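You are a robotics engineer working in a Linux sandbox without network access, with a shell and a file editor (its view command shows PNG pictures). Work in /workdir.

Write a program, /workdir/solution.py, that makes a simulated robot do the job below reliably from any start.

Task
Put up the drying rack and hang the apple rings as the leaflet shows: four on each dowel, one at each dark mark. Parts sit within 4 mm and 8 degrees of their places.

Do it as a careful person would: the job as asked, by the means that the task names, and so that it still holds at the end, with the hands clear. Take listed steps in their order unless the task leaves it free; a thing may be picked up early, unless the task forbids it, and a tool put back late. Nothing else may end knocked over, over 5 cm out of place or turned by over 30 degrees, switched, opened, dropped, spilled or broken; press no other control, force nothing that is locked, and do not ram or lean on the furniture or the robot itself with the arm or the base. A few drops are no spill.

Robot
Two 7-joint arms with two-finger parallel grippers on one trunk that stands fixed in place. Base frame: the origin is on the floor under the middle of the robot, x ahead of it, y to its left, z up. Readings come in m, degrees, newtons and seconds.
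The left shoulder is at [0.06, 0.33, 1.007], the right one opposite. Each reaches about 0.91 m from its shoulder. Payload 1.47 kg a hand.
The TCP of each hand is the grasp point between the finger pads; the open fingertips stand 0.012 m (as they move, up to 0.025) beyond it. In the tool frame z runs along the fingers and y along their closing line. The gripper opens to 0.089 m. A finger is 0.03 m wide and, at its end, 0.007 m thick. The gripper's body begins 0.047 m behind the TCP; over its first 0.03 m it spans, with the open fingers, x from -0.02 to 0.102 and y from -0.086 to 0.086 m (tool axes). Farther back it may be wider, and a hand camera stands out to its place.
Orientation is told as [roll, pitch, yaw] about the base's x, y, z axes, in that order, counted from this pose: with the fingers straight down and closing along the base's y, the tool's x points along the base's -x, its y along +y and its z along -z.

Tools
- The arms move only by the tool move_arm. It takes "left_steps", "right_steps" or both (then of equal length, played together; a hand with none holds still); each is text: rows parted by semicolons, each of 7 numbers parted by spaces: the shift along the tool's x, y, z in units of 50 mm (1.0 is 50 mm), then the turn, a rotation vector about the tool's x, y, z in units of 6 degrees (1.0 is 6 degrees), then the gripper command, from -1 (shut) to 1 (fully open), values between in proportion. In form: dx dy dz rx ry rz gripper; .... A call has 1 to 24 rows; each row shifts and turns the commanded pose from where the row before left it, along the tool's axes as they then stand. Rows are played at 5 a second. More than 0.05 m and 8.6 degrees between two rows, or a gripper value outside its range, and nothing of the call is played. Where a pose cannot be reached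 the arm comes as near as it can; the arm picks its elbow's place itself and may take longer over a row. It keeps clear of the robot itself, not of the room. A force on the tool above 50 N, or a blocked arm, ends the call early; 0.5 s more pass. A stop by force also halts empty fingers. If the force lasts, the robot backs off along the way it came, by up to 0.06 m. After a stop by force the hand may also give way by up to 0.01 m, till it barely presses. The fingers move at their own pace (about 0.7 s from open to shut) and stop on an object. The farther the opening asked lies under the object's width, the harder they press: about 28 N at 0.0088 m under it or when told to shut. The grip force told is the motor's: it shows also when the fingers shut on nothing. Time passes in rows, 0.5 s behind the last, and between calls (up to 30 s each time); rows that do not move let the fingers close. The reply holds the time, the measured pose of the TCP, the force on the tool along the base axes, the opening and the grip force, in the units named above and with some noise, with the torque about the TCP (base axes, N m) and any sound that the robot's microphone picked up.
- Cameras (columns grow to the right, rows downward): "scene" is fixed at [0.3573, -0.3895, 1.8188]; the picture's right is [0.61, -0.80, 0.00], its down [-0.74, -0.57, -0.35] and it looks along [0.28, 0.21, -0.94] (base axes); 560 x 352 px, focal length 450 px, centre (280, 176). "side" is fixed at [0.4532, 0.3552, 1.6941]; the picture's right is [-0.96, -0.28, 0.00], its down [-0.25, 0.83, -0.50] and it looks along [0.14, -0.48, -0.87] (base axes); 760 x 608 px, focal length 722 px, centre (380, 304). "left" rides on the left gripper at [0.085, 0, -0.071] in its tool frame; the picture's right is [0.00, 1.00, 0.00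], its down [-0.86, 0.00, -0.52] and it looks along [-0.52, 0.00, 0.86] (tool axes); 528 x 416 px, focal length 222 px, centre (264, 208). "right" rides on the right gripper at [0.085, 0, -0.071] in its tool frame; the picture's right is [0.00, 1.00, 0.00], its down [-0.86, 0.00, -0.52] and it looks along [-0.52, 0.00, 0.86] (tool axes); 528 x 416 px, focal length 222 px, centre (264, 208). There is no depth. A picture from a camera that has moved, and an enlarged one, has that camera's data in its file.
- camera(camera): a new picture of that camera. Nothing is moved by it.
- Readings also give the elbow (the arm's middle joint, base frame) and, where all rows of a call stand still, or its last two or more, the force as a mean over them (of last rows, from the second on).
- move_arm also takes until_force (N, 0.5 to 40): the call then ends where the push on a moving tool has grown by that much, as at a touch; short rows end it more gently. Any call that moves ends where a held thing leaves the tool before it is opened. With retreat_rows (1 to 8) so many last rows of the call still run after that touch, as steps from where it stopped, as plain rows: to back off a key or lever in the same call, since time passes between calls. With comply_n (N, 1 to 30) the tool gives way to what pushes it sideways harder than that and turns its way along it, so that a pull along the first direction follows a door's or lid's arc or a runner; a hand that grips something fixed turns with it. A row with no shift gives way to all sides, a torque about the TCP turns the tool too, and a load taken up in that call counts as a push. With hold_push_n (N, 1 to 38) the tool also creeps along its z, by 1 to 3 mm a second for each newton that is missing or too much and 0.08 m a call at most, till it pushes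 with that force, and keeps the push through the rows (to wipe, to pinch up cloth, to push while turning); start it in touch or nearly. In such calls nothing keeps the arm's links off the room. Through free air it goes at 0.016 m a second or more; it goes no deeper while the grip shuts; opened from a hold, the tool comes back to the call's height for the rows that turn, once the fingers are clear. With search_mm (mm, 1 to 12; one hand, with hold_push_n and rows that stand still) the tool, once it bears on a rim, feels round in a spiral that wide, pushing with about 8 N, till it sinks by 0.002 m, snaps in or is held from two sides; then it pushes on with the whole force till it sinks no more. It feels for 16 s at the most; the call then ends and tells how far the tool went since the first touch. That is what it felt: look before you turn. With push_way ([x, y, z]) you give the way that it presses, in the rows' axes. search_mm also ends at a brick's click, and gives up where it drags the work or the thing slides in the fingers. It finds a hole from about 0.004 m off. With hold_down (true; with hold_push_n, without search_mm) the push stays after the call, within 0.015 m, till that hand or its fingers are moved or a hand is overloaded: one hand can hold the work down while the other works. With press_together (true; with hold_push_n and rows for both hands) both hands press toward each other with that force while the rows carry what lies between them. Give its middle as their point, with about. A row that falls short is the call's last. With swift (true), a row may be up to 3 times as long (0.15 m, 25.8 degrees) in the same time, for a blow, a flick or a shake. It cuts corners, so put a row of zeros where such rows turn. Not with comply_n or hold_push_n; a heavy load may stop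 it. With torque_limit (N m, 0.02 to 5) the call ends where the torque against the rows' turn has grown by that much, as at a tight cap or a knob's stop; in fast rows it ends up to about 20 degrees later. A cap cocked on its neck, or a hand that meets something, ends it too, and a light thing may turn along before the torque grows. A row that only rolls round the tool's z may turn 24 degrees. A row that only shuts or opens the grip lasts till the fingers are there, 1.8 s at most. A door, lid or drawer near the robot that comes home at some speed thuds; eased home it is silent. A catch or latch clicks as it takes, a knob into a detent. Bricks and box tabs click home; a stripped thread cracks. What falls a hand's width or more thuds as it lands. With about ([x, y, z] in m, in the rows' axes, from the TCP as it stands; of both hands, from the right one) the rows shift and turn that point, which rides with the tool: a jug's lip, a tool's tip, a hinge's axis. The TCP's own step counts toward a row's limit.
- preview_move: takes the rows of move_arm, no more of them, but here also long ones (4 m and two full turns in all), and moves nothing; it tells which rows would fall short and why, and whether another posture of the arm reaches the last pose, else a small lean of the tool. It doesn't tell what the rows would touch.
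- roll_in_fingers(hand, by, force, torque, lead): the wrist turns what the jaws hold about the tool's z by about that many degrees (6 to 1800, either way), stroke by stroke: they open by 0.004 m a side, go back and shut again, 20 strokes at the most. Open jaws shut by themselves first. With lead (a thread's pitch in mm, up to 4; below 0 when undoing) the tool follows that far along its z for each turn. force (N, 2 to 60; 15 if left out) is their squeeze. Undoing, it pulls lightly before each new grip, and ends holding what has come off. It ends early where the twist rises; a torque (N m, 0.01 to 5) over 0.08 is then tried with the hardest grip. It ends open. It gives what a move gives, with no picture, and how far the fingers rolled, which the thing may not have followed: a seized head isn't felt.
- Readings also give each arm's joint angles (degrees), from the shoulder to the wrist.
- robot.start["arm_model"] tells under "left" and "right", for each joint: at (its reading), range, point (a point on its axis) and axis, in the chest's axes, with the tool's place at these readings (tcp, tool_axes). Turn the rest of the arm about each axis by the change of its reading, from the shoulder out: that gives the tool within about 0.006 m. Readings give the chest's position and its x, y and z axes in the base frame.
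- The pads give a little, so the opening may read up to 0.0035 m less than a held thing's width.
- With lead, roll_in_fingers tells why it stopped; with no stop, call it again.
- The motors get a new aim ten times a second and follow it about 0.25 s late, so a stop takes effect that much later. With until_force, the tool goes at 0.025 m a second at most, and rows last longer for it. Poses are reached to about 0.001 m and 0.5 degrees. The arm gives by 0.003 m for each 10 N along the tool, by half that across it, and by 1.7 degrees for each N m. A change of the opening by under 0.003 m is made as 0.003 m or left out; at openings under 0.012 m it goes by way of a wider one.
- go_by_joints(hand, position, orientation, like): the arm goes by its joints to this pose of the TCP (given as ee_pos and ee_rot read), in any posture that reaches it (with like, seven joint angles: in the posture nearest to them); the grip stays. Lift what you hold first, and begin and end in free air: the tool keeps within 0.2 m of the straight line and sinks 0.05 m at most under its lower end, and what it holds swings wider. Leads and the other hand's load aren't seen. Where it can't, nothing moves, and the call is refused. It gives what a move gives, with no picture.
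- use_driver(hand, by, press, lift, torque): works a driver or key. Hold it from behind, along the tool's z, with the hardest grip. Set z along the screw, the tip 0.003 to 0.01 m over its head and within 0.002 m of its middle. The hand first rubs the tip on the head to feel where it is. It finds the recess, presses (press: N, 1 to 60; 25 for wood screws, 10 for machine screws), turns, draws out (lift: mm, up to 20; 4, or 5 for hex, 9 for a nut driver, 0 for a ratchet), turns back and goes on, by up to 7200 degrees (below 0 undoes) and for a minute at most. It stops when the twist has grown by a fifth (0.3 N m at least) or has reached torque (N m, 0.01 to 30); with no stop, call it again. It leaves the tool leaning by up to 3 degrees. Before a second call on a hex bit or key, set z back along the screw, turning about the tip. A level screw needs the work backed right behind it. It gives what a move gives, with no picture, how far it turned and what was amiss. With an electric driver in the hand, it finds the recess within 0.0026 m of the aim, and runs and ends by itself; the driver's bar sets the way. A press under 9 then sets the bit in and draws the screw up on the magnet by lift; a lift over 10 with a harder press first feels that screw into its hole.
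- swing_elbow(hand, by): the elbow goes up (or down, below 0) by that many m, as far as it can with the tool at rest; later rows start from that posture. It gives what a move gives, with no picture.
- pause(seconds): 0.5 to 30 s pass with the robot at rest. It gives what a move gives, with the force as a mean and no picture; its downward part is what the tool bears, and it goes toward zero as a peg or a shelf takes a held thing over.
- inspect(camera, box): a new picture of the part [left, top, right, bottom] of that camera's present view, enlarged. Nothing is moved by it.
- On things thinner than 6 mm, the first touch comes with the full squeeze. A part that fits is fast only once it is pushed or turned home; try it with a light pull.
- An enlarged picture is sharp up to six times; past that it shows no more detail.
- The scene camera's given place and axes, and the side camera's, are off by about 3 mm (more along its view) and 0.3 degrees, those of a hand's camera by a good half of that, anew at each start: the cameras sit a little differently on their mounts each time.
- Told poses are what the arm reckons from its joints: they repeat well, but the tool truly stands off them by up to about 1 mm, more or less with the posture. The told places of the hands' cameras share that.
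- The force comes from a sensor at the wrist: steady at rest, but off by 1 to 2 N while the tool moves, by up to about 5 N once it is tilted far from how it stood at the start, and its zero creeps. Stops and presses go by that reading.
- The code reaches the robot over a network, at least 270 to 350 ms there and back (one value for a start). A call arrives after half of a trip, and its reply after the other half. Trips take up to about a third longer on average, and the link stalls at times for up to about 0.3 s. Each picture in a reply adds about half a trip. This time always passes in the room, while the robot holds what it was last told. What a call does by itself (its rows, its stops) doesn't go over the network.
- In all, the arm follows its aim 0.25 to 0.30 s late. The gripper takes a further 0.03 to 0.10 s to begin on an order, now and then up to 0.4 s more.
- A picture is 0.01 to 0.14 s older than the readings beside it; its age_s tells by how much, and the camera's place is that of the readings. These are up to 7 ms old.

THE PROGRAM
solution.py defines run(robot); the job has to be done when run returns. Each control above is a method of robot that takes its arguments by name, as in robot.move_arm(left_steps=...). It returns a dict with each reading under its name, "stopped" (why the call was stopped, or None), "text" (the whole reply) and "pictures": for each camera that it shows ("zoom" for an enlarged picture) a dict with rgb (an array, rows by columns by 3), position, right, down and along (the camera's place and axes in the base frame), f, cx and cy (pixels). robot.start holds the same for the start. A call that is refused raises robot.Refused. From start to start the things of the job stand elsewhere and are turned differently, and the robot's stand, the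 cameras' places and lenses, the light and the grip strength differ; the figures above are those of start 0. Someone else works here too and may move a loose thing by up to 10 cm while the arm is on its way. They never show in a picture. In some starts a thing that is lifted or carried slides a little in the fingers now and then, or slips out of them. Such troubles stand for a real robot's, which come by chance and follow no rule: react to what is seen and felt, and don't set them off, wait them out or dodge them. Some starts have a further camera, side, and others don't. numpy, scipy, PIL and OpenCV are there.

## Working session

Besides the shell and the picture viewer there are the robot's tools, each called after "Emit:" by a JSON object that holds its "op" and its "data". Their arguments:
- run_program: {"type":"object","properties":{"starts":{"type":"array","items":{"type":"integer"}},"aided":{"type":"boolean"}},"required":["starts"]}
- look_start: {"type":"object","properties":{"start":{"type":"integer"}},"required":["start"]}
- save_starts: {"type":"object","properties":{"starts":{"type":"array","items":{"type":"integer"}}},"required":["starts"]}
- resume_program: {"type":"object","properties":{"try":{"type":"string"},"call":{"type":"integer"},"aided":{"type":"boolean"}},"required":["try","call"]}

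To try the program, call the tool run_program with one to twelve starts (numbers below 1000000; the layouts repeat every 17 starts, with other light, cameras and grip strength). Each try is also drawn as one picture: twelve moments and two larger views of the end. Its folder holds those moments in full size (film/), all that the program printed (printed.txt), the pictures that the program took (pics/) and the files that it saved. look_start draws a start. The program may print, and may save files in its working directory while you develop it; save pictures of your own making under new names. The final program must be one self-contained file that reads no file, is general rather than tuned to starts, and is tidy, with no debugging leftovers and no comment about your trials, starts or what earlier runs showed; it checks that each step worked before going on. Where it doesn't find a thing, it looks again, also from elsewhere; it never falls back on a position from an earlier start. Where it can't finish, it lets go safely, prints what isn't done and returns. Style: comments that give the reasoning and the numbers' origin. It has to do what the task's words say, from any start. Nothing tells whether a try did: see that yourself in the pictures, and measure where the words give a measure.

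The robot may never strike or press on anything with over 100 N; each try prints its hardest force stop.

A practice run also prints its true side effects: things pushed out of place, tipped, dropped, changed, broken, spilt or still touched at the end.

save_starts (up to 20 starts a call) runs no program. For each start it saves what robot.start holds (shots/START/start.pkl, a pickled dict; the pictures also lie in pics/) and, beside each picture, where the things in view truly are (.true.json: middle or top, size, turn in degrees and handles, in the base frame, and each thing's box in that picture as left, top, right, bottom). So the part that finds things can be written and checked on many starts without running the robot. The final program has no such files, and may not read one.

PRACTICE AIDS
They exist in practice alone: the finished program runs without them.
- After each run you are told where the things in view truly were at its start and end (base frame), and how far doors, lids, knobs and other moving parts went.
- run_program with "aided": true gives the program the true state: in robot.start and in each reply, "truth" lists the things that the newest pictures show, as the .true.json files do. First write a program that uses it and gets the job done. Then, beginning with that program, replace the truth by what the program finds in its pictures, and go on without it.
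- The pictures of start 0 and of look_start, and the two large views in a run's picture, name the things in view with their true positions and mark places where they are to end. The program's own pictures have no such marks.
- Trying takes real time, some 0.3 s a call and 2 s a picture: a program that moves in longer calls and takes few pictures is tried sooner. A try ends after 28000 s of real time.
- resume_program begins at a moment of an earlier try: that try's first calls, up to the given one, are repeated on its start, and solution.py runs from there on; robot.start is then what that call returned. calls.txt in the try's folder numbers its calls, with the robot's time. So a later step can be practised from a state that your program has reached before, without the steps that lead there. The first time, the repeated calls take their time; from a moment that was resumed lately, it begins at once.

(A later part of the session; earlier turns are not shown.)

```bash
cd /workdir && cat src/e_world.py
```

```text
# ---------------------------------------------------------------- what is where

class World:
    """The things on the table. How far the job has come is read from where they are."""
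    KINDS = (Base, Post, Dowel, Ring, Mat)          # those that hide others first

    def __init__(self):
        self.things = []
        self.rest = []                              # the block of the dowels' stand, once it is known
        self.middle = np.array([0.7, 0, TABLE])     # of the work: straight ahead until the base is seen
        self.belied = []                            # places of finds that turned out doubtful
        self.bare = np.zeros(GRID_CELLS, np.uint8)
        self.table = None                           # the cells that belong to the table's top
        self.tall = None                            # each cell's distance to walls, leaflets and the like

    def all(self, kind):
        return [t for t in self.things if type(t) is kind]

    def parts(self):
        return [t for t in self.things if type(t) is not Mat]

    def others(self, part):
        return [p.block() for p in self.parts() if p is not part]

    def forget(self, *parts):
        self.things = [t for t in self.things if t not in parts]

    def doubt(self, *parts):
        self.belied += [part.pose.p for part in parts]
        self.forget(*parts)

    def missing(self):
        return [kind for kind in self.KINDS if len(self.all(kind)) < kind.count]

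    def is_complete(self):
        return self.missing() in ([], [Mat])

    @property
    def base(self):
        return next(iter(self.all(Base)), None)

    # -- the rack

    def post_in(self, row, side):
        seat = self.base.seat(row, side)
        return next((p for p in self.all(Post) if norm(p.pose.p - seat.p) < SOCKET_DEEP / 2
                     and abs(p.pose.R[:, 1] @ seat.R[:, 1]) > 0.9), None)

    def dowel_in(self, row):
        bed = self.base.bed(row)
        return next((d for d in self.all(Dowel) if abs(d.pose.R[:, 1] @ bed.R[:, 1]) > 0.998
                     and np.all(np.abs(bed.local(d.pose.p)) < [0.006, 0.032, 0.006])), None)

    def rings_on(self, dowel, toward=1):
        """The rings round a dowel, in their order toward a side."""
        rings = [r for r in self.all(Ring) if dowel.block().distance(r.pose.p) < HOLE_R
                 and abs(r.pose.R[:, 2] @ dowel.pose.R[:, 1]) > 0.6]
        return sorted(rings, key=lambda r: toward * dowel.station_of(r.pose.p))

    def placed(self):
        rings = [ring for dowel in self.all(Dowel) for ring in self.rings_on(dowel)]
        if not self.base:
            return rings
        return rings + [self.post_in(row, side) for row in ROWS for side in SIDES] + [self.dowel_in(row) for row in ROWS]

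    def loose(self, kind):
        placed = self.placed()
        return [p for p in self.all(kind) if not p.carried and p not in placed]

    def is_full(self, row):
        dowel = self.base and self.dowel_in(row)
        return bool(dowel) and len(self.rings_on(dowel)) == len(MARKS)

    def faults(self):
        if not self.base:
            yield 'the base was not found'
            return
        for row, name in zip(ROWS, ('far', 'near')):
            yield from (f'a {name} post is missing' for side in SIDES if not self.post_in(row, side))
            if not self.is_full(row):
                yield f'the {name} dowel ' + ('lacks rings' if self.dowel_in(row) else 'is not in its forks')

    # -- measuring

    def in_sight(self, part, pictures, points=15):
        return sum(len(p.outline(part, part.pose, self.others(part))[0]) for p in pictures) >= points

    def measure(self, part, pictures, play, reach=0.004, needed=0.6, starts=()):
        """Refine a part's pose from pictures; False if they do not show it there."""
        pose, support, _ = best_fit(part, pictures, play, reach, self.others(part), [part.pose, *starts])
        if support >= needed:
            part.pose = pose
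        return support >= needed

    def seek(self, part, pictures, guesses, play, reach=0.004, needed=0.6):
        """The same for a part that may be at any of some poses."""
        others = self.others(part)
        pose, support, _ = max((fit(type(part)(g), pictures, play, reach, others) for g in guesses), key=lambda f: f[1])
        if support >= needed:
            part.pose = pose
        return support >= needed

    def measure_base(self, pictures, play, needed=0.6):
        """The same for the base, with all that stands on it; True also where it is out of sight."""
        riders = {p: self.base.pose.inverse() * p.pose for p in self.placed() if p and not p.carried}
        if self.in_sight(self.base, pictures) and not self.measure(self.base, pictures, play, needed=needed):
            return False
        for rider, place in riders.items():
            rider.pose = self.base.pose * place
        return True

    def ground(self, part):
        """A part lies on something, which tells its height and tilt better than the pictures do:
        its underside takes the lowest plane that clears all beneath it. Where that hangs on the
        last 2 mm of an edge, the pictures decide."""
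        level = part.pose.squared(Z)
        thick = np.abs(level.R[2]) @ part.half
        outline = (Block(level, part.half, part.disc).skin(0.01) - level.p) * [1, 1, 0]
        under = np.vstack([share * outline for share in (1, 0.8, 0.6, 0.4)])
        lower = [t for t in self.all(Base) + self.all(Ring) if t.pose.p[2] < level.p[2] - thick / 2]
        on_stand = type(part) is Dowel and -0.004 < level.p[2] - thick - TABLE - REST_SEAT < 0.008
        rests = []
        for margin in (-0.002, 0.002):
            heights = np.full(len(under), TABLE + REST_SEAT * on_stand)
            for floor in self.all(Mat) + lower:
                over = floor.block().distance(under + np.r_[level.p[:2], floor.pose.p[2]]) < margin
                heights[over] = np.maximum(heights[over], floor.pose.p[2] + floor.half[2])
            a, b, height = linprog(Z, -(under + Z), -heights, bounds=(None, None)).x
            rests.append(Pose(np.r_[level.p[:2], height + thick], level.squared(unit([-a, -b, 1])).R))
        best = min(rests, key=lambda pose: pose.gap_to(part.pose)[1])
        if best.is_near(part.pose, 0.007 if best.p[2] < part.pose.p[2] else 0.015, 9):     # it cannot be sunk in
            part.pose = best

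    # -- finding

    def distance_to_tall(self, points):
        if self.tall is None:
            return np.ones(len(points))
        cells = np.clip(np.rint((points[:, :2] - GRID_FROM) / CELL).astype(int), 0, GRID_CELLS - 1)
        return self.tall[cells[:, 0], cells[:, 1]]

    def map_table(self, survey):
        """What hides more of the table than the kit can (0.25 m square) counts as tall. A wall
        beside the table is taken to go on toward the robot."""
        self.bare |= survey.bare()
        widths = self.bare.sum(1)
        front = np.argmax(widths > widths.max() / 2)
        self.bare[:front] = 0
        self.table = cv2.morphologyEx(np.pad(self.bare, 125), cv2.MORPH_CLOSE, np.ones((125, 125)))[125:-125, 125:-125]
        free = self.table.copy()
        free[:front + 10] = self.table[front:front + 20].max(0)
        self.tall = cv2.distanceTransform(free, cv2.DIST_L2, 5) * CELL

    def drop_moved(self, pictures):
        """Forget what is no longer where it was. Only near pictures can tell that."""
        if self.base and not self.measure_base(pictures, Base.play, Base.shown):
            self.forget(self.base)
        for thing in [t for kind in self.KINDS[1:] for t in self.loose(kind)]:
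            near = [p for p in pictures if norm(p.eye - thing.pose.p) < 0.43]
            if self.in_sight(thing, near, 40):
                pose, support, _ = fit(thing, near, thing.play, 0.005, self.others(thing))
                if support < 0.8 * thing.shown or norm(pose.p - thing.pose.p) > 0.008:
                    self.forget(thing)

    def survey_of(self, pictures):
        known = collections.defaultdict(list, {Dowel.stuff: list(self.rest)})
        for part in self.parts():
            known[part.stuff].append(part.block())
        return Survey(pictures, known)

    def search(self, pictures, kinds=KINDS, fallen=False):
        """Search the pictures for those of some kinds that are missing."""
        survey = self.survey_of(pictures)
        self.map_table(survey)
        for kind in [k for k in kinds if k in self.missing()]:
            for guess in survey.guesses(kind, kind.fallen if fallen else kind.laid_out, self.table):
                # Where a find was belied, more is asked the next time.
                needed = kind.shown + 0.12 * min(2, sum(norm(guess.p - place) < 0.008 for place in self.belied))
                self.add(kind, pictures, kind(guess).twins(), kind(guess).play, needed)
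        for part in self.loose(Post) + self.loose(Dowel) + self.loose(Ring):
            self.ground(part)
        self.place_rest()
        if self.base:
            self.middle = self.base.pose.p

    def search_rack(self, picture):
        """What is in the rack has much the tint of the base, so each place there is tried instead."""
        def add(kind, guesses):
            return self.add(kind, [picture], guesses, kind.play_in_rack, kind.shown + 0.1)
        for row in ROWS:
            for side in SIDES:
                add(Post, [self.base.seat(row, side)])
            add(Dowel, [self.base.bed(row) * Pose(y * Y) for y in np.arange(-0.03, 0.031, 0.006)])
        for dowel in set(self.all(Dowel)) - set(self.loose(Dowel)):
            while add(Ring, [dowel.hanging(y, askew) for y in np.arange(-0.12, 0.121, 0.005) for askew in (0, -15, 15)]):
                pass

    def add(self, kind, pictures, guesses, play, needed):
        """Take a missing thing into the list; False if the pictures show it at none of some poses."""
        if kind not in self.missing():
            return False
        fits = [fit(kind(g), pictures, play, 0.005, self.others(None)) for g in guesses if self.is_vacant(kind(g))]
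        for pose, support, count in sorted(fits, key=lambda found: -found[1]):
            if support >= needed and count >= 25 and self.is_vacant(kind(pose)):
                self.things.append(kind(pose))
                return True
        return False

    def is_vacant(self, thing):
        """Whether nothing known is where a thing would be; a dowel may pass through a ring."""
        points = Block(thing.pose, thing.half / 2).skin(0.01)
        return not any(np.mean(t.block().distance(points) < 0) > 0.3 for t in self.things
                       if {type(t), type(thing)} != {Ring, Dowel} and (type(t) is Mat) == (type(thing) is Mat))

    def place_rest(self):
        """The stand lies midway under its two dowels, 44 mm apart; under one, on either side."""
        on_it = [d.pose for d in self.loose(Dowel) if abs(d.pose.p[2] - DOWEL_R - TABLE - REST_SEAT) < 0.001]
        if on_it and not all(self.rest and self.rest[0].distance(p.p) < 0 for p in on_it):
            middle = np.mean([p.p for p in on_it], 0) * [1, 1, 0] + (TABLE + REST_HALF[2]) * Z
            self.rest = [Block(Pose(middle, on_it[0].R), REST_HALF + 0.022 * X * (len(on_it) == 1))]
```

```bash
cd /workdir && cat src/a_base.py src/b_parts.py
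```

```text
"""Put up the apple-ring drying rack: four posts, then the far and the near dowel with four rings each.

The rings cannot pass the posts, so a dowel is threaded in the air, as the leaflet draws it: one
hand holds it by an end, the other slides the rings to the marks, and it is then laid in the forks.
Everything is found with the hand cameras, by fitting the parts' known outlines to the pictures.
Lengths are in m, angles in degrees, places in the base frame unless said otherwise.
"""
import collections
import itertools
from functools import partial

import cv2
import numpy as np
from scipy.optimize import linprog
from scipy.spatial.transform import Rotation

X, Y, Z = np.eye(3)

# Sizes of the kit, measured in enlarged pictures of the hand cameras.
TABLE = 0.75
MAT_HALF = np.array([0.0875, 0.0875, 0.003])
REST_HALF, REST_SEAT = np.array([0.036, 0.081, 0.0095]), 0.014      # the dowels' stand, and its notches' height
BASE_HALF = np.array([0.072, 0.130, 0.010])
SOCKET_X, SOCKET_Y, SOCKET_HALF, SOCKET_DEEP = 0.038, 0.105, 0.0095, 0.015
POST_HALF = np.array([0.009, 0.009, 0.043])
SLOT_HALF, SLOT_MOUTH, SLOT_DEEP = 0.0047, 0.0067, 0.012
DOWEL_HALF, DOWEL_R, DOWEL_TAPER, DOWEL_END_R = 0.128, 0.004, 0.003, 0.0025
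MARKS, MARK_HALF = (-0.063, -0.021, 0.021, 0.063), 0.002
RING_R, FLESH_R, HOLE_R, RING_HALF = 0.0288, 0.0279, 0.0099, 0.0045
HANG = HOLE_R - DOWEL_R             # how far a ring's middle hangs under the dowel's axis
RING_GIVE = 0.004                   # asked so far under its width, the fingers hold a ring gently (about 6 N)
ROWS = SIDES = (1, -1)              # far and near; left and right


class Trouble(Exception):
    """A step did not work; the job looks around and takes it up again."""


# ---------------------------------------------------------------- poses

def norm(v):
    return np.linalg.norm(v, axis=-1)


def unit(v):
    v = np.asarray(v, float)
    return v / norm(v)[..., None]


def turn(axis, degrees):
    """Rotation matrix about a unit axis."""
    x, y, z = axis
    K = np.array([[0, -z, y], [z, 0, -x], [-y, x, 0]])
    a = np.radians(degrees)
    return np.eye(3) + np.sin(a) * K + (1 - np.cos(a)) * K @ K


def turn_of(R):
    """Rotation vector of a matrix, in degrees."""
    return np.degrees(Rotation.from_matrix(R).as_rotvec())


def turn_by(vector):
    return Rotation.from_rotvec(np.radians(vector)).as_matrix()


def frame(z, x):
    """Axes with the given z, and x as near to the given one as can be."""
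    z = unit(z)
    x = unit(x - z * (x @ z))
    return np.column_stack([x, np.cross(z, x), z])


def pointing(axis, way):
    return axis if axis @ way >= 0 else -axis


def heading_of(v):
    return np.degrees(np.arctan2(v[1], v[0]))


def angle_between(a, b):
    return np.degrees(np.arccos(np.clip(unit(a) @ unit(b), -1, 1)))


def leaning(heading, tilt):
    """Tool axes with the fingers tilted from straight down toward a heading, the camera on top."""
    return turn(Z, heading) @ turn(Y, -tilt) @ np.diag([1.0, -1.0, -1.0])


class Pose:
    """A place p and axes R (as columns)."""

    def __init__(self, p, R=np.eye(3)):
        self.p, self.R = np.array(p, float), R

    def __mul__(self, other):
        return Pose(self.at(other.p), self.R @ other.R)

    def at(self, local):
        return self.p + np.asarray(local) @ self.R.T

    def local(self, points):
        return (points - self.p) @ self.R

    def inverse(self):
        return Pose(-self.p @ self.R, self.R.T)

    def shifted(self, by):
        return Pose(self.p + by, self.R)

    def turned(self, R, about):
        return Pose(about + R @ (self.p - about), R @ self.R)

    def squared(self, way):
        """Turned on the spot until that axis which is nearest to a direction lies along it."""
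        axis = pointing(self.R[:, np.abs(way @ self.R).argmax()], way)
        return self.turned(turn(unit(np.cross(axis, way) + 1e-12), angle_between(axis, way)), self.p)

    def toward(self, other, share):
        return Pose(self.p + share * (other.p - self.p), self.R @ turn_by(share * turn_of(self.R.T @ other.R)))

    def gap_to(self, other):
        """Distance and angle to another pose."""
        return norm(other.p - self.p), norm(turn_of(self.R.T @ other.R))

    def is_near(self, other, distance, angle):
        return bool(np.all(np.less(self.gap_to(other), (distance, angle))))


def placing(local, R, place):
    """The pose with axes R whose point `local` lies at `place`."""
    return Pose(place - R @ np.asarray(local), R)


# ---------------------------------------------------------------- shapes

class Block:
    """A box, or a disc about its z, for clearances and for what hides what."""

    def __init__(self, pose, half, disc=False):
        self.pose, self.half, self.disc = pose, np.array(half, float), disc

    def moved(self, pose):
        return Block(pose * self.pose, self.half, self.disc)

    def distance(self, points):
        q = np.abs(self.pose.local(points))
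        if self.disc:
            q = np.stack([norm(q[..., :2]), q[..., 2]], -1) - self.half[1:]
        else:
            q = q - self.half
        return norm(np.maximum(q, 0)) + np.minimum(q.max(-1), 0)

    def hides(self, eye, points, margin):
        start = self.pose.local(eye)
        way = self.pose.local(points) - start
        way[np.abs(way) < 1e-9] = 1e-9
        a, b = (-self.half - margin - start) / way, (self.half + margin - start) / way
        enter, leave = np.minimum(a, b).max(1), np.maximum(a, b).min(1)
        hit = (enter < leave) & (enter < 1) & (leave > 0)
        if self.disc:
            ends = [start[:2] + t[:, None] * way[:, :2] for t in (enter, (enter + leave) / 2, leave)]
            hit &= norm(np.array(ends)).min(0) < self.half[0] + margin
        return hit

    def skin(self, spacing):
        """Points spread over the surface."""
        if self.disc:
            rim = circle(self.half[0], 0, 32)[0]
            return self.pose.at(np.vstack([rim + self.half[2] * Z, rim - self.half[2] * Z]))
        ticks = [np.linspace(-1, 1, int(np.ceil(2 * h / spacing)) + 1) for h in self.half]
        grid = np.stack(np.meshgrid(*ticks), -1).reshape(-1, 3)
        return self.pose.at(grid[np.abs(grid).max(1) == 1] * self.half)


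def span(x, y, z):
    """The block between the given bounds."""
    bounds = np.array([x, y, z], float)
    return Block(Pose(bounds.mean(1)), np.abs(bounds[:, 1] - bounds[:, 0]) / 2)


def line(a, b, spacing):
    """Points along a straight edge, clear of its corners, with its direction at each."""
    a, b = np.array(a, float), np.array(b, float)
    count = max(1, int(round(norm(b - a) / spacing)))
    return a + np.outer((np.arange(count) + 0.5) / count, b - a), np.tile(unit(b - a), (count, 1))


def circle(radius, z, count):
    a = 2 * np.pi * np.arange(count) / count
    out = np.column_stack([np.cos(a), np.sin(a), 0 * a])
    return radius * out + z * Z, np.cross(Z, out)


def joined(edges):
    return np.vstack([e[0] for e in edges]), np.vstack([e[1] for e in edges])


def only(edge, keep):
    return edge[0][keep], edge[1][keep]


def square(centre, hx, hy, spacing):
    corners = [centre + [sx * hx, sy * hy, 0] for sx, sy in ((1, 1), (-1, 1), (-1, -1), (1, -1))]
    return [line(corners[i - 1], corners[i], spacing) for i in range(4)]


def resting(part, floors, yaws, tilts=(0,)):
    """Poses over the origin in which a part, tilted about its x, touches a floor so high over the table."""
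    for floor, tilt in itertools.product(floors, tilts):
        for yaw in yaws if tilt else yaws[:part.flat_yaws]:
            R = turn(Z, yaw) @ turn(X, tilt)
            yield Pose((TABLE + floor + np.abs(R[2]) @ part.half) * Z, R)


class Part:
    """A thing on the table. `edges(eye)` gives the edges seen from there, all in its own frame.

    To be found, it tells its stuff, the ways it may lie when laid out and after a fall (both as
    arguments of `resting`), how far a fit may move it from such a guess (see `fit`), and the share
    of its outline that shows from afar. To be taken, it tells its width, and the opening with
    which the fingers come.
    """
    disc = False
    flat_yaws = None                # how many of the yaws look different while it is not tilted
    fallen = [], []
    shown = 0.42
    blur = 0.0005                   # how far a true edge may lie from the model's

    def __init__(self, pose):
        self.pose = pose
        self.carried = False

    def block(self):
        return Block(self.pose, self.half, self.disc)

    def twins(self):
        """The poses in which it fills much the same space."""
        return [self.pose]

    def edges(self, eye):
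        hx, hy, hz = self.half
        found = square(hz * Z, hx, hy, 0.005)
        for edge, out, reach in zip(square(-hz * Z, hx, hy, 0.01), (X, Y, -X, -Y), (hx, hy, hx, hy)):
            if eye @ out > reach:
                found.append(edge)
        return joined(found)


class Mat(Part):
    half, stuff, count = MAT_HALF, 'mat', 2
    laid_out = [0], range(0, 90, 4)
    play = [0.006, 0.006, 0, 0, 0, 3]


class Base(Part):
    """x points away from the robot, y to the left along the dowels."""
    half, stuff, count = BASE_HALF, 'dark wood', 1
    laid_out = [0], range(-45, 45, 3)
    blur = 0.0009                   # its edges are rounded
    play = [0.006, 0.006, 0, 0, 0, 3]

    def edges(self, eye):
        found = [super().edges(eye)]
        for sx, sy in itertools.product((-1, 1), repeat=2):
            found += square(np.array([sx * SOCKET_X, sy * SOCKET_Y, self.half[2]]), SOCKET_HALF, SOCKET_HALF, 0.003)
        return joined(found)

    def seat(self, row, side):
        """Where a post belongs; row is 1 for far and -1 for near, side is 1 for left."""
        return self.pose * Pose([row * SOCKET_X, side * SOCKET_Y, self.half[2] - SOCKET_DEEP + POST_HALF[2]])

    def bed(self, row):
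        """Where a dowel belongs."""
        height = self.half[2] - SOCKET_DEEP + 2 * POST_HALF[2] - SLOT_DEEP + DOWEL_R
        return self.pose * Pose([row * SOCKET_X, 0, height])


class Post(Part):
    """z points to the fork, y along its slot."""
    half, stuff, count = POST_HALF, 'light wood', 4
    width, opening = 2 * POST_HALF[0], 0.028
    flat_yaws = 1
    laid_out = [0], [0]
    fallen = [0.003, 0.02], range(0, 360, 10), (0, 90, 77, 60)
    shown = 0.35                    # its faces all have one colour
    play_in_rack = [0.001, 0.001, 0.001, 1, 1, 2]

    @property
    def upright(self):
        return self.pose.R[2, 2] > 0.99

    @property
    def play(self):
        return [0.004, 0.004, 0.002, 0, 0, 8] if self.upright else [0.004, 0.004, 0.004, 6, 6, 6]

    def twins(self):
        turns = itertools.product([0], range(0, 180, 15)) if self.upright else itertools.product((0, 180), (0, 90))
        return [self.pose * Pose(np.zeros(3), turn(X, flip) @ turn(Z, roll)) for flip, roll in turns]

    def stances(self, held):
        """Its axes when put down from a grip, in groups from the best to the worst: standing with
        the slot as in the rack, standing across, lying on the face that the hand leaves free."""
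        up = pointing(np.cross(Y, held.R[:, 2]), -Z) @ held.R
        can_stand = held.R[2, 2] < -0.1             # else the hand would be in the table
        return [[turn(Z, heading) for heading in (0, 180, -30, 30, 150, -150) if can_stand],
                [turn(Z, heading) for heading in (90, -90, 60, -60, 120, -120) if can_stand],
                [turn(Z, heading) @ frame(up, Z).T for heading in (0, 180, -15, 15, 165, -165)]]

    def edges(self, eye):
        h, _, top = self.half
        floor, flare, foot = top - SLOT_DEEP, top - 0.004, -top + 0.0015       # the foot is chamfered
        facing = {(axis, s): s * eye[axis] > h for axis in (0, 1) for s in (-1, 1)}
        found = []
        for sx, sy in itertools.product((-1, 1), repeat=2):
            if facing[0, sx] or facing[1, sy]:
                found.append(line([sx * h, sy * h, foot], [sx * h, sy * h, top], 0.004))
            if eye[2] > top or facing[1, sy]:
                found.append(line([sx * SLOT_HALF, sy * h, flare], [sx * SLOT_MOUTH, sy * h, top], 0.002))
            if facing[1, sy] or eye[2] > top:
                found.append(line([sx * SLOT_HALF, sy * h, floor], [sx * SLOT_HALF, sy * h, flare], 0.003))
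        for s in (-1, 1):
            if eye[2] > top or facing[0, s]:
                found.append(line([s * h, -h, top], [s * h, h, top], 0.002))
            if eye[2] > top and s * eye[0] > SLOT_HALF:
                found.append(line([s * SLOT_HALF, -h, flare], [s * SLOT_HALF, h, flare], 0.002))
            if facing[1, s] or eye[2] > top:
                found.append(line([-SLOT_HALF, s * h, floor], [SLOT_HALF, s * h, floor], 0.002))
            if facing[0, s] or eye[2] < top:
                found.append(line([s * h, -h, foot], [s * h, h, foot], 0.002))
            if facing[1, s] or eye[2] < top:
                found.append(line([-h, s * h, foot], [h, s * h, foot], 0.002))
        found = joined(found)
        solid = [span((-h, h), (-h, h), (foot, floor))]
        solid += [span((s * SLOT_MOUTH, s * h), (-h, h), (floor, top)) for s in (-1, 1)]
        return only(found, ~np.any([b.hides(eye, found[0], -0.0002) for b in solid], 0))


class Slot(Post):
    """Only the edges of a post's slot: they alone tell its ends, and its faces, apart."""

    def edges(self, eye):
        found = super().edges(eye)
        return only(found, (np.abs(found[0][:, 0]) < SLOT_MOUTH) & (found[0][:, 2] > 0))


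class Dowel(Part):
    """y runs along it."""
    half, stuff, count = np.array([DOWEL_R, DOWEL_HALF, DOWEL_R]), 'light wood', 2
    width, opening = 2 * DOWEL_R, 0.018
    laid_out = [REST_SEAT], range(-45, 45, 2)
    fallen = [0.003, 0.02], range(-90, 90, 3), (0, 5, -5, 14, -14)
    play = [0.004, 0.006, 0.004, 2, 0, 2]
    play_in_rack = [0.001, 0.004, 0.0003, 0, 0, 0.5]

    def hanging(self, toward_left, askew=0):
        """The pose of a ring that hangs so far from the middle."""
        along = pointing(self.pose.R[:, 1], Y)
        return Pose(self.pose.p + toward_left * along - HANG * Z, turn(Z, askew) @ frame(along, Z))

    def station_of(self, place):
        return pointing(self.pose.R[:, 1], Y) @ (place - self.pose.p)

    def edges(self, eye):
        front = unit(eye * [1, 0, 1])
        across = np.cross(Y, front)
        end = DOWEL_HALF - DOWEL_TAPER
        found = [line(s * DOWEL_R * across - end * Y, s * DOWEL_R * across + end * Y, 0.004) for s in (-1, 1)]
        for y, a in itertools.product(np.add.outer(MARKS, (-MARK_HALF, MARK_HALF)).ravel(), (-0.7, -0.25, 0.25, 0.7)):
            out = np.cos(a) * front + np.sin(a) * across
            found.append(([y * Y + DOWEL_R * out], [np.cross(Y, out)]))
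        for s, a in itertools.product((-1, 1), (-0.5, -0.17, 0.17, 0.5)):
            # The outline of an end is its near rim, or its far rim where the end face is seen.
            out = (-1 if s * eye[1] > DOWEL_HALF else 1) * np.cos(a) * front + np.sin(a) * across
            found.append(([s * DOWEL_HALF * Y + DOWEL_END_R * out], [np.cross(Y, out)]))
        return joined(found)


class Tip(Part):
    """A dowel's end face and the chamfer round it, seen end-on; z points out of the dowel."""

    def edges(self, eye):
        return joined([circle(DOWEL_END_R, 0, 24), circle(DOWEL_R, -DOWEL_TAPER, 12)])


class Ring(Part):
    """z is its axis."""
    half, stuff, count = np.array([RING_R, RING_R, RING_HALF]), 'apple', 8
    width, opening = 2 * RING_R, 2 * RING_R + 0.012
    disc, flat_yaws = True, 1
    laid_out = [0.004], [0]
    fallen = [0.003, 0.02], range(0, 360, 30), (0, 22, 45, 70, 90)
    shown = 0.55
    play = [0.004, 0.004, 0.004, 8, 8, 0]
    play_in_rack = [0.0005, 0.001, 0.004, 8, 1.5, 0]

    def stances(self, held):
        """Its axes when put down from a grip: flat, with the hand above it."""
        return [[turn(Z, heading) @ turn(X, 180 * (held.R[2, 2] > 0)) for heading in range(0, 360, 30)], [], []]

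    def edges(self, eye):
        near = RING_HALF * np.sign(eye[2])
        found = []
        for z in (near, -near):
            rim = circle(RING_R, z, 60)
            peel_seen = np.sum(unit(eye - rim[0]) * unit(rim[0] * [1, 1, 0]), 1) > 0.1
            if z == near and abs(eye[2]) > 0.1 * norm(eye):
                found += [only(rim, ~peel_seen), circle(FLESH_R, z, 60), circle(HOLE_R, z, 30)]
            else:
                found.append(only(rim, peel_seen))
        return joined(found)


def fingertip(gap):
    """How far the tips stand beyond the TCP: 12 mm when open, and they swing on 55 mm links."""
    return np.sqrt(0.055 ** 2 - (gap / 2 - 0.0089) ** 2) - 0.030


class Fingertips(Part):
    """The two tips as the hand's own camera sees them, in tool axes."""

    def __init__(self, pose, gap):
        super().__init__(pose)
        self.gap = gap

    def edges(self, eye):
        tip, g = fingertip(self.gap), self.gap / 2
        found = []
        for s in (-1, 1):
            found += [line([0.015, s * (g + 0.0074), tip - 0.003], [0.015, s * (g + 0.0074), tip - 0.013], 0.001),
                      line([0.0141, s * (g + 0.002), tip - 0.0009], [0.0141, s * (g + 0.0065), tip - 0.0009], 0.0005)]
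        return joined(found)


def hand_blocks(gap):
    """The gripper in tool axes, from the stated sizes and from pictures of it."""
    tip, g = fingertip(gap), gap / 2
    blocks = []
    for s in (-1, 1):
        blocks += [span((-0.015, 0.015), (s * g, s * (g + 0.007)), (tip - 0.039, tip)),
                   span((-0.008, 0.008), (s * g, s * (g + 0.012)), (tip - 0.055, tip - 0.005)),
                   span((-0.014, 0.014), (s * g, s * (g + 0.024)), (tip - 0.060, tip - 0.036)),
                   span((-0.014, 0.014), (0, s * (0.052 + 0.38 * gap)), (-0.075, -0.038))]
    return blocks + [span((-0.025, 0.025), (-0.05, 0.05), (-0.11, -0.047)),      # body
                     span((-0.04, 0.04), (-0.05, 0.05), (-0.25, -0.11)),         # wrist
                     span((-0.058, 0), (-0.019, 0.019), (-0.125, -0.082)),       # connector
                     Block(Pose([0.091, 0, -0.081], turn(Y, -31)), [0.014] * 3),  # camera
                     span((0.03, 0.1), (-0.008, 0.008), (-0.16, -0.09))]         # its rod
```

```bash
cd /workdir && cat src/g_job.py | head -430
```

```text
# ---------------------------------------------------------------- the job

def up_and_near(along, roll):
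    """The direction square to a level axis, rolled from straight up toward the robot."""
    near = unit(np.cross(along, Z))
    near *= -np.sign(near[0])
    return np.cos(np.radians(roll)) * unit(Z - along * along[2]) + np.sin(np.radians(roll)) * near


def from_above(grip):
    return [grip.shifted(0.06 * Z), grip]


class Job:
    GRIP_DEEP = 0.028               # length of dowel between the pads while it is threaded
    GRIP_SHORT = 0.0115             # ... and when centred: it stands 14 mm out of the post
    PAD_CORNER = np.array([0.015, 0, fingertip(Dowel.width)])       # the one that reaches farthest along it
    LEAN, ROLL = 20, 70             # of the hand that holds a dowel, see end_grip
    RAISED = SLOT_DEEP - DOWEL_R + RING_R + 0.004       # above its bed, a ring passes the post by 4 mm
    # Places to look from (ahead, aside, height), round by round as long as something is missing.
    VIEWPOINTS = (((-0.06, 0.22, 0.28), (-0.19, 0.06, 0.28), (-0.22, 0.32, 0.28)),
                  ((-0.04, 0.36, 0.24), (-0.06, 0.08, 0.24), (-0.24, 0.16, 0.22)),
                  ((-0.14, 0.38, 0.2), (-0.14, 0.2, 0.2), (-0.12, -0.08, 0.3)))

    def __init__(self, robot):
        self.robot, self.world = robot, World()
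        readings = dict(robot.start)
        self.left, self.right = self.hands = [Hand(robot, self.world, n, readings) for n in ('left', 'right')]
        self.left.other, self.right.other = self.right, self.left
        self.trued = set()          # the rows that have been set right
        self.checked = False        # whether the last look at the whole rack found all in place
        self.setbacks = 0           # troubles since a step last worked

    @property
    def row(self):
        """The row whose turn it is."""
        return next((row for row in ROWS if row not in self.trued), None)

    def hand_on(self, side):
        return self.left if side > 0 else self.right

    def attempt(self, action, *arguments, times=1):
        """Whether an action went through without a trouble."""
        for _ in range(times):
            try:
                action(*arguments)
                return True
            except Exception as trouble:        # whatever it was, the hands must not be left in the work
                print(trouble)
        return False

    def do(self):
        if self.attempt(self.look_around, times=3):
            for _ in range(70):     # without troubles the job has 19 steps
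                self.setbacks = 0 if self.attempt(self.step) else self.setbacks + 1
                if self.checked or self.setbacks > 6:
                    break
                if self.setbacks:
                    self.attempt(self.recover, times=2)
        self.finish()

    def step(self):
        """Do the next thing in the leaflet's order."""
        world = self.world
        if not world.base:
            raise Trouble('the base is not to be seen')
        for side, row in itertools.product(SIDES, ROWS):
            if not world.post_in(row, side):
                return self.set_post(row, side)
        if self.row:
            return self.work_on_row(self.row, self.hand_on(-self.row))
        self.look_over_rack()

    def work_on_row(self, row, holder):
        world, threader = self.world, holder.other
        for hand in self.hands:
            if type(hand.held) is Dowel and (hand is threader or self.grip_depth(hand) < 0.7 * self.GRIP_DEEP):
                return self.lay(hand, row)      # from its forks it can be taken properly
        dowel = holder.held or world.dowel_in(row)
        rings = world.rings_on(dowel, threader.side) if dowel else []
        wanted = len(rings) < len(MARKS) and (threader.load or world.loose(Ring))
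        if not holder.load:
            if not dowel:
                return self.take_dowel(holder, row)
            return self.lift_dowel(holder, row) if wanted else self.true_row(holder, row)
        if not threader.load:
            self.hold_level(holder, row)
            for ring, mark in zip(rings, MARKS):
                place = dowel.hanging(threader.side * mark).p
                if norm(ring.pose.p - place) > 0.008:       # it slipped on the way in
                    self.move_hung_ring(threader, dowel, ring, place)
                    return self.look_at_hung_ring(threader, ring)
        if not wanted:
            return self.lay(holder, row)
        if threader.load or self.take_ring(threader, MARKS[len(rings)]):
            self.thread(threader, row, MARKS[len(rings)])

    # -- looking round, and starting afresh after a trouble

    def look_around(self):
        for hand in self.hands:
            hand.raise_elbow()
        for hand in self.hands:
            for aside in (0.3, 0.25, 0.35):
                hand.travel(hand.viewpoint(-0.1, aside))
                if hand.calibrate():
                    break
        pictures = [hand.look() for hand in self.hands]
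        self.world.search(pictures, [Base])
        self.survey(pictures)

    def survey(self, pictures):
        """Let the free hands look over the table until everything is accounted for."""
        world, free = self.world, [hand for hand in self.hands if not hand.load]
        for viewpoints in self.VIEWPOINTS:
            for hand in free:
                hand.other.make_way()
                pictures += [hand.look() for place in viewpoints if hand.go(hand.viewpoint(*place))]
            world.drop_moved(pictures)
            world.search(pictures)
            if world.base and free and not world.is_complete():
                world.search_rack(self.overlook(free[-1]))
                world.search(pictures, fallen=True)
            if world.is_complete():
                break

    def recover(self):
        """Find out what the hands really hold and where everything is now."""
        world = self.world
        for hand in sorted(self.hands, key=lambda h: type(h.held) is Dowel):
            part = hand.held
            if part and not hand.still_holds():
                world.forget(*hand.load)
                hand.release(part.opening)
                hand.back_off()
            elif part and part in world.placed():
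                hand.release(hand.gap + 0.012)
                hand.back_off()
            elif type(part) is Post and part.pose.p[2] < TABLE + 0.1:
                hand.move(hand.pose.shifted(0.02 * Z), pace=0.01)       # if it slid, it may reach into a socket
            elif not part and hand.pose.p[2] < Hand.CRUISE + 0.03:
                hand.open(min(max(hand.gap + 0.01, hand.asked), Hand.WIDEST))
                hand.back_off()
        self.survey([hand.look() for hand in self.hands])
        self.trued = {row for row in self.trued if world.is_full(row)}
        for hand in self.hands:
            if type(hand.held) is Dowel:
                hand.carry(hand.held)
            elif hand.held and (self.setbacks in (2, 4) or not self.grip_is_known(hand)):
                self.set_down(hand)                         # this grip leads nowhere

    def finish(self):
        """Put down what is still held, take the hands away and tell what is not done."""
        for hand in sorted(self.hands, key=lambda h: type(h.held) is Dowel):
            if type(hand.held) is Dowel:
                self.attempt(self.lay, hand, self.row)
            elif hand.held:
                self.attempt(self.set_down, hand)
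            if hand.held:
                self.attempt(hand.let_go)
        for hand in self.hands:
            self.attempt(hand.make_way)
        faults = list(self.world.faults()) or ['the rings are not checked to be in their places'] * (not self.checked)
        if faults:
            print('not done:', '; '.join(faults))

    def find_base_again(self, picture):
        if not self.world.measure_base([picture], [0.003, 0.003, 0, 0, 0, 0.5]):
            raise Trouble('the base is not where it was')

    # -- taking and putting down

    def pick(self, hand, parts, grips):
        """Take one of some parts of a kind by the best of its `grips(part)`; False if none will do."""
        if not parts:
            return False
        hand.other.make_way()
        hand.open(parts[0].opening)
        choice = hand.approach([option for part in parts for option in grips(part)], hand.asked)
        if not choice:
            return False
        part = choice.part
        self.look_closely(hand, part)
        # That choice was made from afar. Make it anew, keeping the hand's turn if that can be.
        choice = hand.approach([o._replace(cost=o.cost + hand.pose.gap_to(o.stops[0])[1]) for o in grips(part)], hand.asked)
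        if not choice:
            return self.pick(hand, [p for p in parts if p is not part], grips)
        grip = choice.stops[-1]
        hand.move(grip.shifted(0.022 * Z))
        hand.settle(grip.shifted(0.022 * Z), 0.001)
        if not hand.move(grip, guard=3.5) and hand.pose.gap_to(grip)[0] > 0.003:
            raise Trouble('the hand met something on its way down')
        if type(part) is not Ring:
            hand.settle(grip, 0.0008)
        # The pads draw the part to their middle, and square a post.
        closing = hand.pose.R[:, 1]
        if type(part) is Post:
            part.pose = part.pose.squared(closing)
        if type(part) is not Dowel:
            part.pose = part.pose.shifted(closing * (closing @ (hand.pose.p - part.pose.p)))
        if not hand.grasp(part):
            raise Trouble('the fingers missed')
        hand.move(hand.pose.shifted({Post: 0.012, Ring: 0.02, Dowel: 0.025}[type(part)] * Z), pace=0.01)
        return True

    def look_closely(self, hand, part):
        """Measure a loose part from just above. One picture tells its height and tilt poorly: the ground gives those."""
        world, pictures = self.world, [hand.look_at(part)]
        play = [0.003] * 3 + list(np.minimum(part.play[3:], 0.5 + 5 * part.pose.R[2] ** 2))
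        nudged = [part.pose.shifted([x, y, 0]) for x, y in itertools.product(np.arange(-0.01, 0.011, 0.005), repeat=2)]
        guesses = part.twins() if type(part) is Post and part.upright else [part.pose]
        if not (world.seek(part, pictures, guesses, play) or world.seek(part, pictures, nudged, play, needed=0.7)):
            world.doubt(part)
            raise Trouble('a part is not where it was')
        world.ground(part)

    def fetch(self, hand, parts, grips):
        """Take one of some parts that lie awkwardly and put it down for a hand, in as good a stance as
        can be. `grips(part)` gives costs and poses of the tool. False if none can be taken."""
        def onward(taker, rank, part, grip):
            held = grip.inverse() * part.pose
            choice = taker.choose(self.spots(part, held, hand.side, part.stances(held)[rank]), part.opening, {part: held})
            return choice and [grip.shifted(0.06 * Z), *choice.stops]

        def options(taker, rank, part):
            return [Option(cost, from_above(grip), part, partial(onward, taker, rank, part, grip)) for cost, grip in grips(part)]
        for rank, taker in itertools.product(range(3), (hand, hand.other)):
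            if not taker.load and self.pick(taker, parts, partial(options, taker, rank)):
                self.set_down(taker, hand.side)
                return True
        return False

    def near(self, hand, kind):
        """The loose parts of a kind on a hand's side or in the middle."""
        return [p for p in self.world.loose(kind) if hand.side * (p.pose.p - self.world.middle)[1] > -BASE_HALF[1]]

    def give_up(self, hand, kind):
        """What cannot be taken though it is near may have been a false find."""
        self.world.doubt(*self.near(hand, kind))
        raise Trouble(f'no {kind.__name__.lower()} can be taken')

    def spots(self, part, held, side, stances):
        """Ways to put a held part down on a clear and even spot beside the rack."""
        world = self.world
        for x, y in itertools.product(np.arange(-0.16, 0.05, 0.025), np.arange(0.18, 0.35, 0.025)) if stances else ():
            spot = (world.middle + [x, side * y, 0]) * [1, 1, 0] + (TABLE + 0.003) * Z
            size = np.abs(stances[0]) @ part.half
            outline = Block(Pose(spot), size * [1, 1, 0.01], part.disc).skin(0.01)
            on_mat = np.min([np.ones(len(outline)), *(np.abs(m.pose.local(outline)[:, :2]).max(1) - MAT_HALF[0]
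                                                      for m in world.all(Mat))], 0)
            clear = min([0.06, *(b.distance(outline).min() for b in world.others(part) + world.rest)])
            if (on_mat.min() > 0.006 or on_mat.max() < -0.006) and clear > 0.015:
                # To stand it up, the arm needs a lying post's fork away from it if near, else toward it.
                for R in (R for R in stances if R[0, 2] * (spot[0] - 0.65) < 0.001):
                    tool = Pose(spot + (size[2] + 2 * MAT_HALF[2] * (on_mat[0] < 0)) * Z, R) * held.inverse()
                    yield Option(20 * norm(spot - part.pose.p) - 200 * clear - 3 * tool.R[0, 0], [tool.shifted(0.025 * Z), tool])

    @staticmethod
    def grip_is_known(hand):
        return hand.measure_grip([hand.look_at(hand.held)], [0.001, 0.001, 0.001, 2, 2, 2])

    def set_down(self, hand, side=None):
        part = hand.held
        if not self.grip_is_known(hand):
            hand.regrip(part.pose.shifted(-0.015 * Z))      # it may have slid down so far
        for stances in part.stances(hand.load[part]):
            choice = hand.approach(self.spots(part, hand.load[part], side or hand.side, stances), part.opening, pace=0.02)
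            if choice:
                hand.move(choice.stops[-1].shifted(-0.02 * Z), pace=0.003, guard=2.5)
                hand.release(part.opening)
                self.world.ground(part)
                return hand.back_off()
        raise Trouble('there is no room to put a part down')

    # -- posts

    def seated_tool(self, grip, seat):
        """The tool's pose when the post that it holds so is in its seat, with the hand on the near side."""
        tools = [seat * Pose(np.zeros(3), turn(Z, a)) * grip.inverse() for a in (0, 180)]
        return max(tools, key=lambda tool: tool.R[:, 2] @ seat.R[:, 0])

    def set_post(self, row, side):
        world, hand = self.world, self.hand_on(side)
        seat = world.base.seat(row, side)

        def grips(post):
            """Pads on the two slotted faces, 13 mm under the top; tilted, the arm reaches the far sockets."""
            heading = heading_of(pointing(post.pose.R[:, 0], X))
            aside = side * world.base.pose.local(post.pose.p)[1]
            for tilt in (35, 42, 28, 21, 50) if post.upright else ():
                grip = placing([-0.003, 0, 0.012], leaning(heading, tilt), post.pose.at((POST_HALF[2] - 0.013) * Z))
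                tool = self.seated_tool(grip.inverse() * post.pose, seat)
                for twist, _ in hand.postures(*from_above(grip), tool.shifted(0.03 * Z), tool)[:1]:
                    # The inner post first: it would stand in the way of the outer one.
                    cost = abs(tilt - 35) / 5 + max(0, twist - 70) / 10 + 100 * (aside < 0) + 50 * abs(aside)
                    yield Option(cost, from_above(grip), post, lambda tool=tool: [tool.shifted(0.03 * Z), tool])

        def any_grips(post):
            """Also for a fallen one: somewhere along it, the pads' corner at or past its axis. At the
            first five tilts the camera clears the table both while the post lies and when it stands."""
            for roll, tilt, under, past in itertools.product(
                    (0, 90, 180, 270), (70, 77, -40, -50, 35, 55, 90, 110, 130, -70, -90, -110, -130),
                    (0.03, 0.018, 0.045, 0.06, 0.072), (0.006, 0)):
                R = post.pose.R @ leaning(roll, tilt)
                across = post.pose.R @ turn(Z, roll) @ X * np.sign(tilt)
                grip = placing([0.015 * np.sign(R[:, 0] @ across), 0, fingertip(post.width)], R,
                               post.pose.at((POST_HALF[2] - under) * Z) + past * across)
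                if R[2, 2] < -0.5 and (-60 < tilt < 80 or not post.upright):
                    yield 100 * abs(under - 0.03) + 4 * (not past) - 3 * R[0, 0], grip
        if hand.other.load:
            return self.set_down(hand.other)
        if not hand.load:
            # A fallen post comes first: it may lie where the next one is to go.
            fallen = [post for post in self.near(hand, Post) if not post.upright]
            for post in fallen:
                self.look_from_both_sides(hand, post)
            if self.fetch(hand, fallen, any_grips):
                return
        if hand.load or self.pick(hand, world.loose(Post), grips):
            self.insert(hand, row, side)
        elif not self.fetch(hand, [post for post in world.loose(Post) if post.upright], any_grips):
            self.give_up(hand, Post)

    def look_from_both_sides(self, hand, post):
        """See how a fallen post lies. In line with it, its fork cannot be told from its foot."""
        world, pictures, across = self.world, [], unit(np.cross(post.pose.R[:, 2], Z))
        hand.other.make_way()
        for side in SIDES:
            for aside in side * np.outer((0.14, 0.09, 0.04, -0.01, -0.06), across):
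                R = leaning(0, hand.DOWNWARD - np.degrees(np.arctan2(aside[0], 0.25)))
                goal = placing(hand.mount.p, R, post.pose.p + aside + 0.25 * Z)
                if hand.postures(goal, hand.home) and hand.go(goal, then=[hand.home]):
                    pictures.append(hand.look_at(post))
                    break
        if len(pictures) < 2:
            return
        # It may lean on something with one end, and be rolled too.
        guesses = [Pose(twin.p + 0.006 * Z * (tilt != 0), turn(across, tilt) @ twin.R @ turn(Z, roll))
                   for twin in post.twins() for roll in (0, 30, 60) for tilt in (0, -14, 14)]
        if not world.seek(post, pictures, guesses, [0.005] * 3 + [8, 8, 15], 0.008, 0.5):
            world.doubt(post)
            raise Trouble('a fallen post is not where it seemed')

        def evidence(twin):
            _, support, count = fit(Slot(twin), pictures, [0.0003, 0.0003, 0.001, 0, 0, 0], 0.002, world.others(post))
            return count * (support - 0.3)      # by chance, a third of the points find an edge
        post.pose = max(post.twins(), key=evidence)

    def insert(self, hand, row, side):
        world, post = self.world, hand.held

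        def tool(height, short=0):
            return self.seated_tool(hand.load[post], world.base.seat(row, side) * Pose([-short, 0, height]))
        # Held 25 mm short, the post leaves its socket open to view: one picture shows both, so that
        # the camera's errors drop out. The socket leaves it only 0.5 mm a side.
        hand.travel(tool(SOCKET_DEEP + 0.01, 0.025), then=[tool(0)], pace=0.02)
        socket = world.base.seat(row, side).at([[0.04, s * 0.03, SOCKET_DEEP - POST_HALF[2]] for s in SIDES])
        picture = hand.look(np.vstack([post.block().skin(0.05), socket]))
        if not hand.measure_grip([picture], [0.002, 0.0003, 0.001, 0.2, 2, 0.2]):
            raise Trouble('the post sits badly in the fingers')
        self.find_base_again(picture)
        hand.move(tool(SOCKET_DEEP + 0.004), pace=0.01)
        hand.settle(tool(SOCKET_DEEP + 0.004))
        hand.move(tool(-0.008), pace=0.003, guard=8)
        if not world.post_in(row, side):
            hand.feel_down()
        if not world.post_in(row, side):
            hand.move(tool(SOCKET_DEEP + 0.01), pace=0.01)
            raise Trouble('the post does not go in')
        hand.release(post.opening)
        post.pose = world.base.seat(row, side)
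        hand.move(hand.pose.shifted(0.06 * Z), pace=0.02)
        if not world.measure(post, [hand.look_at(post)], post.play_in_rack, needed=0.5):
            world.forget(post)
            raise Trouble('the post is not in its socket')

    # -- dowels

    def end_grip(self, dowel_pose, side, deep, roll, sunk=0.002):
        """The tool's pose with the last `deep` of the dowel's end on that side between the pads.

        The hand leans away from the rings, to leave room for the other one and for the posts.
        Rolled toward the robot, its pads lie above and below the dowel: they then bear the rings'
        lever by pressure, while friction alone lets the dowel sag at about 0.07 N m (four rings).
        """
        inward = pointing(dowel_pose.R[:, 1], -side * Y)
        out = up_and_near(inward, roll)
        R = frame(np.sin(np.radians(self.LEAN)) * inward - np.cos(np.radians(self.LEAN)) * out, inward)
        corner = dowel_pose.p + (deep - DOWEL_HALF) * inward - sunk * out
        return placing(self.PAD_CORNER, R, corner)

    def holding_at(self, holder, grip, row, height, before=0, roll=ROLL):
        """The pose of a hand that holds a dowel so, at a height over its forks, with the pads just
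        outside the post. The dowel is then still 16 mm too far toward that hand."""
        along = pointing(grip.R[:, 1], X)
        bed = self.world.base.bed(row)
        inward = -holder.side * bed.R[:, 1]
        return placing(grip.p + along * (along @ (self.PAD_CORNER - grip.p)),
                       frame(inward, up_and_near(inward, roll)) @ frame(along, -Z).T,
                       bed.at([-before, holder.side * (DOWEL_HALF - self.GRIP_SHORT), height]))

    def take_dowel(self, holder, row):
        """A fallen dowel may leave room only for a short grip, or only at its other end."""
        def grips(hand, deep, dowel):
            for roll, sunk in itertools.product((0, 10, 20, 30, -10, -20), (0.002, 0.0005, -0.002)):
                grip = self.end_grip(dowel.pose, hand.side, deep, roll, sunk)
                # The farther one first, so that none is carried over the other.
                yield Option(abs(roll - 10) / 10 + 1500 * (0.002 - sunk) - 300 * dowel.pose.p[0], from_above(grip), dowel,
                             partial(self.dowel_way, hand, grip.inverse() * dowel.pose, row))
        if holder.other.load:
            return self.set_down(holder.other)
        for hand, deep in itertools.product((holder, holder.other), (self.GRIP_DEEP, self.GRIP_SHORT)):
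            if self.pick(hand, self.world.loose(Dowel), partial(grips, hand, deep)):
                stops = self.dowel_way(hand, hand.load[hand.held], row)
                for i in range(3):
                    hand.go(stops[i], then=stops[i + 1:], pace=0.02)
                self.hold_level(hand, row)
                self.measure_dowel(hand)
                if Ring in self.world.missing():        # if it had fallen, they may have stayed on it
                    self.world.search_rack(self.overlook(hand.other))
                    hand.carry(hand.held)
                return
        self.give_up(holder, Dowel)

    def dowel_way(self, holder, grip, row):
        """Low to the rack, up in front of the near posts, over them to its own, and down. At first
        its end stands well out beside the base, where it could be taken again after a fall."""
        out = 0.025 * holder.side * self.world.base.pose.R[:, 1]
        return [*(self.holding_at(holder, grip, -1, height, before, roll=20).shifted(out)
                  for height, before in ((-0.035, 0.1), (-0.03, 0.03), (0.025, 0.03))),
```

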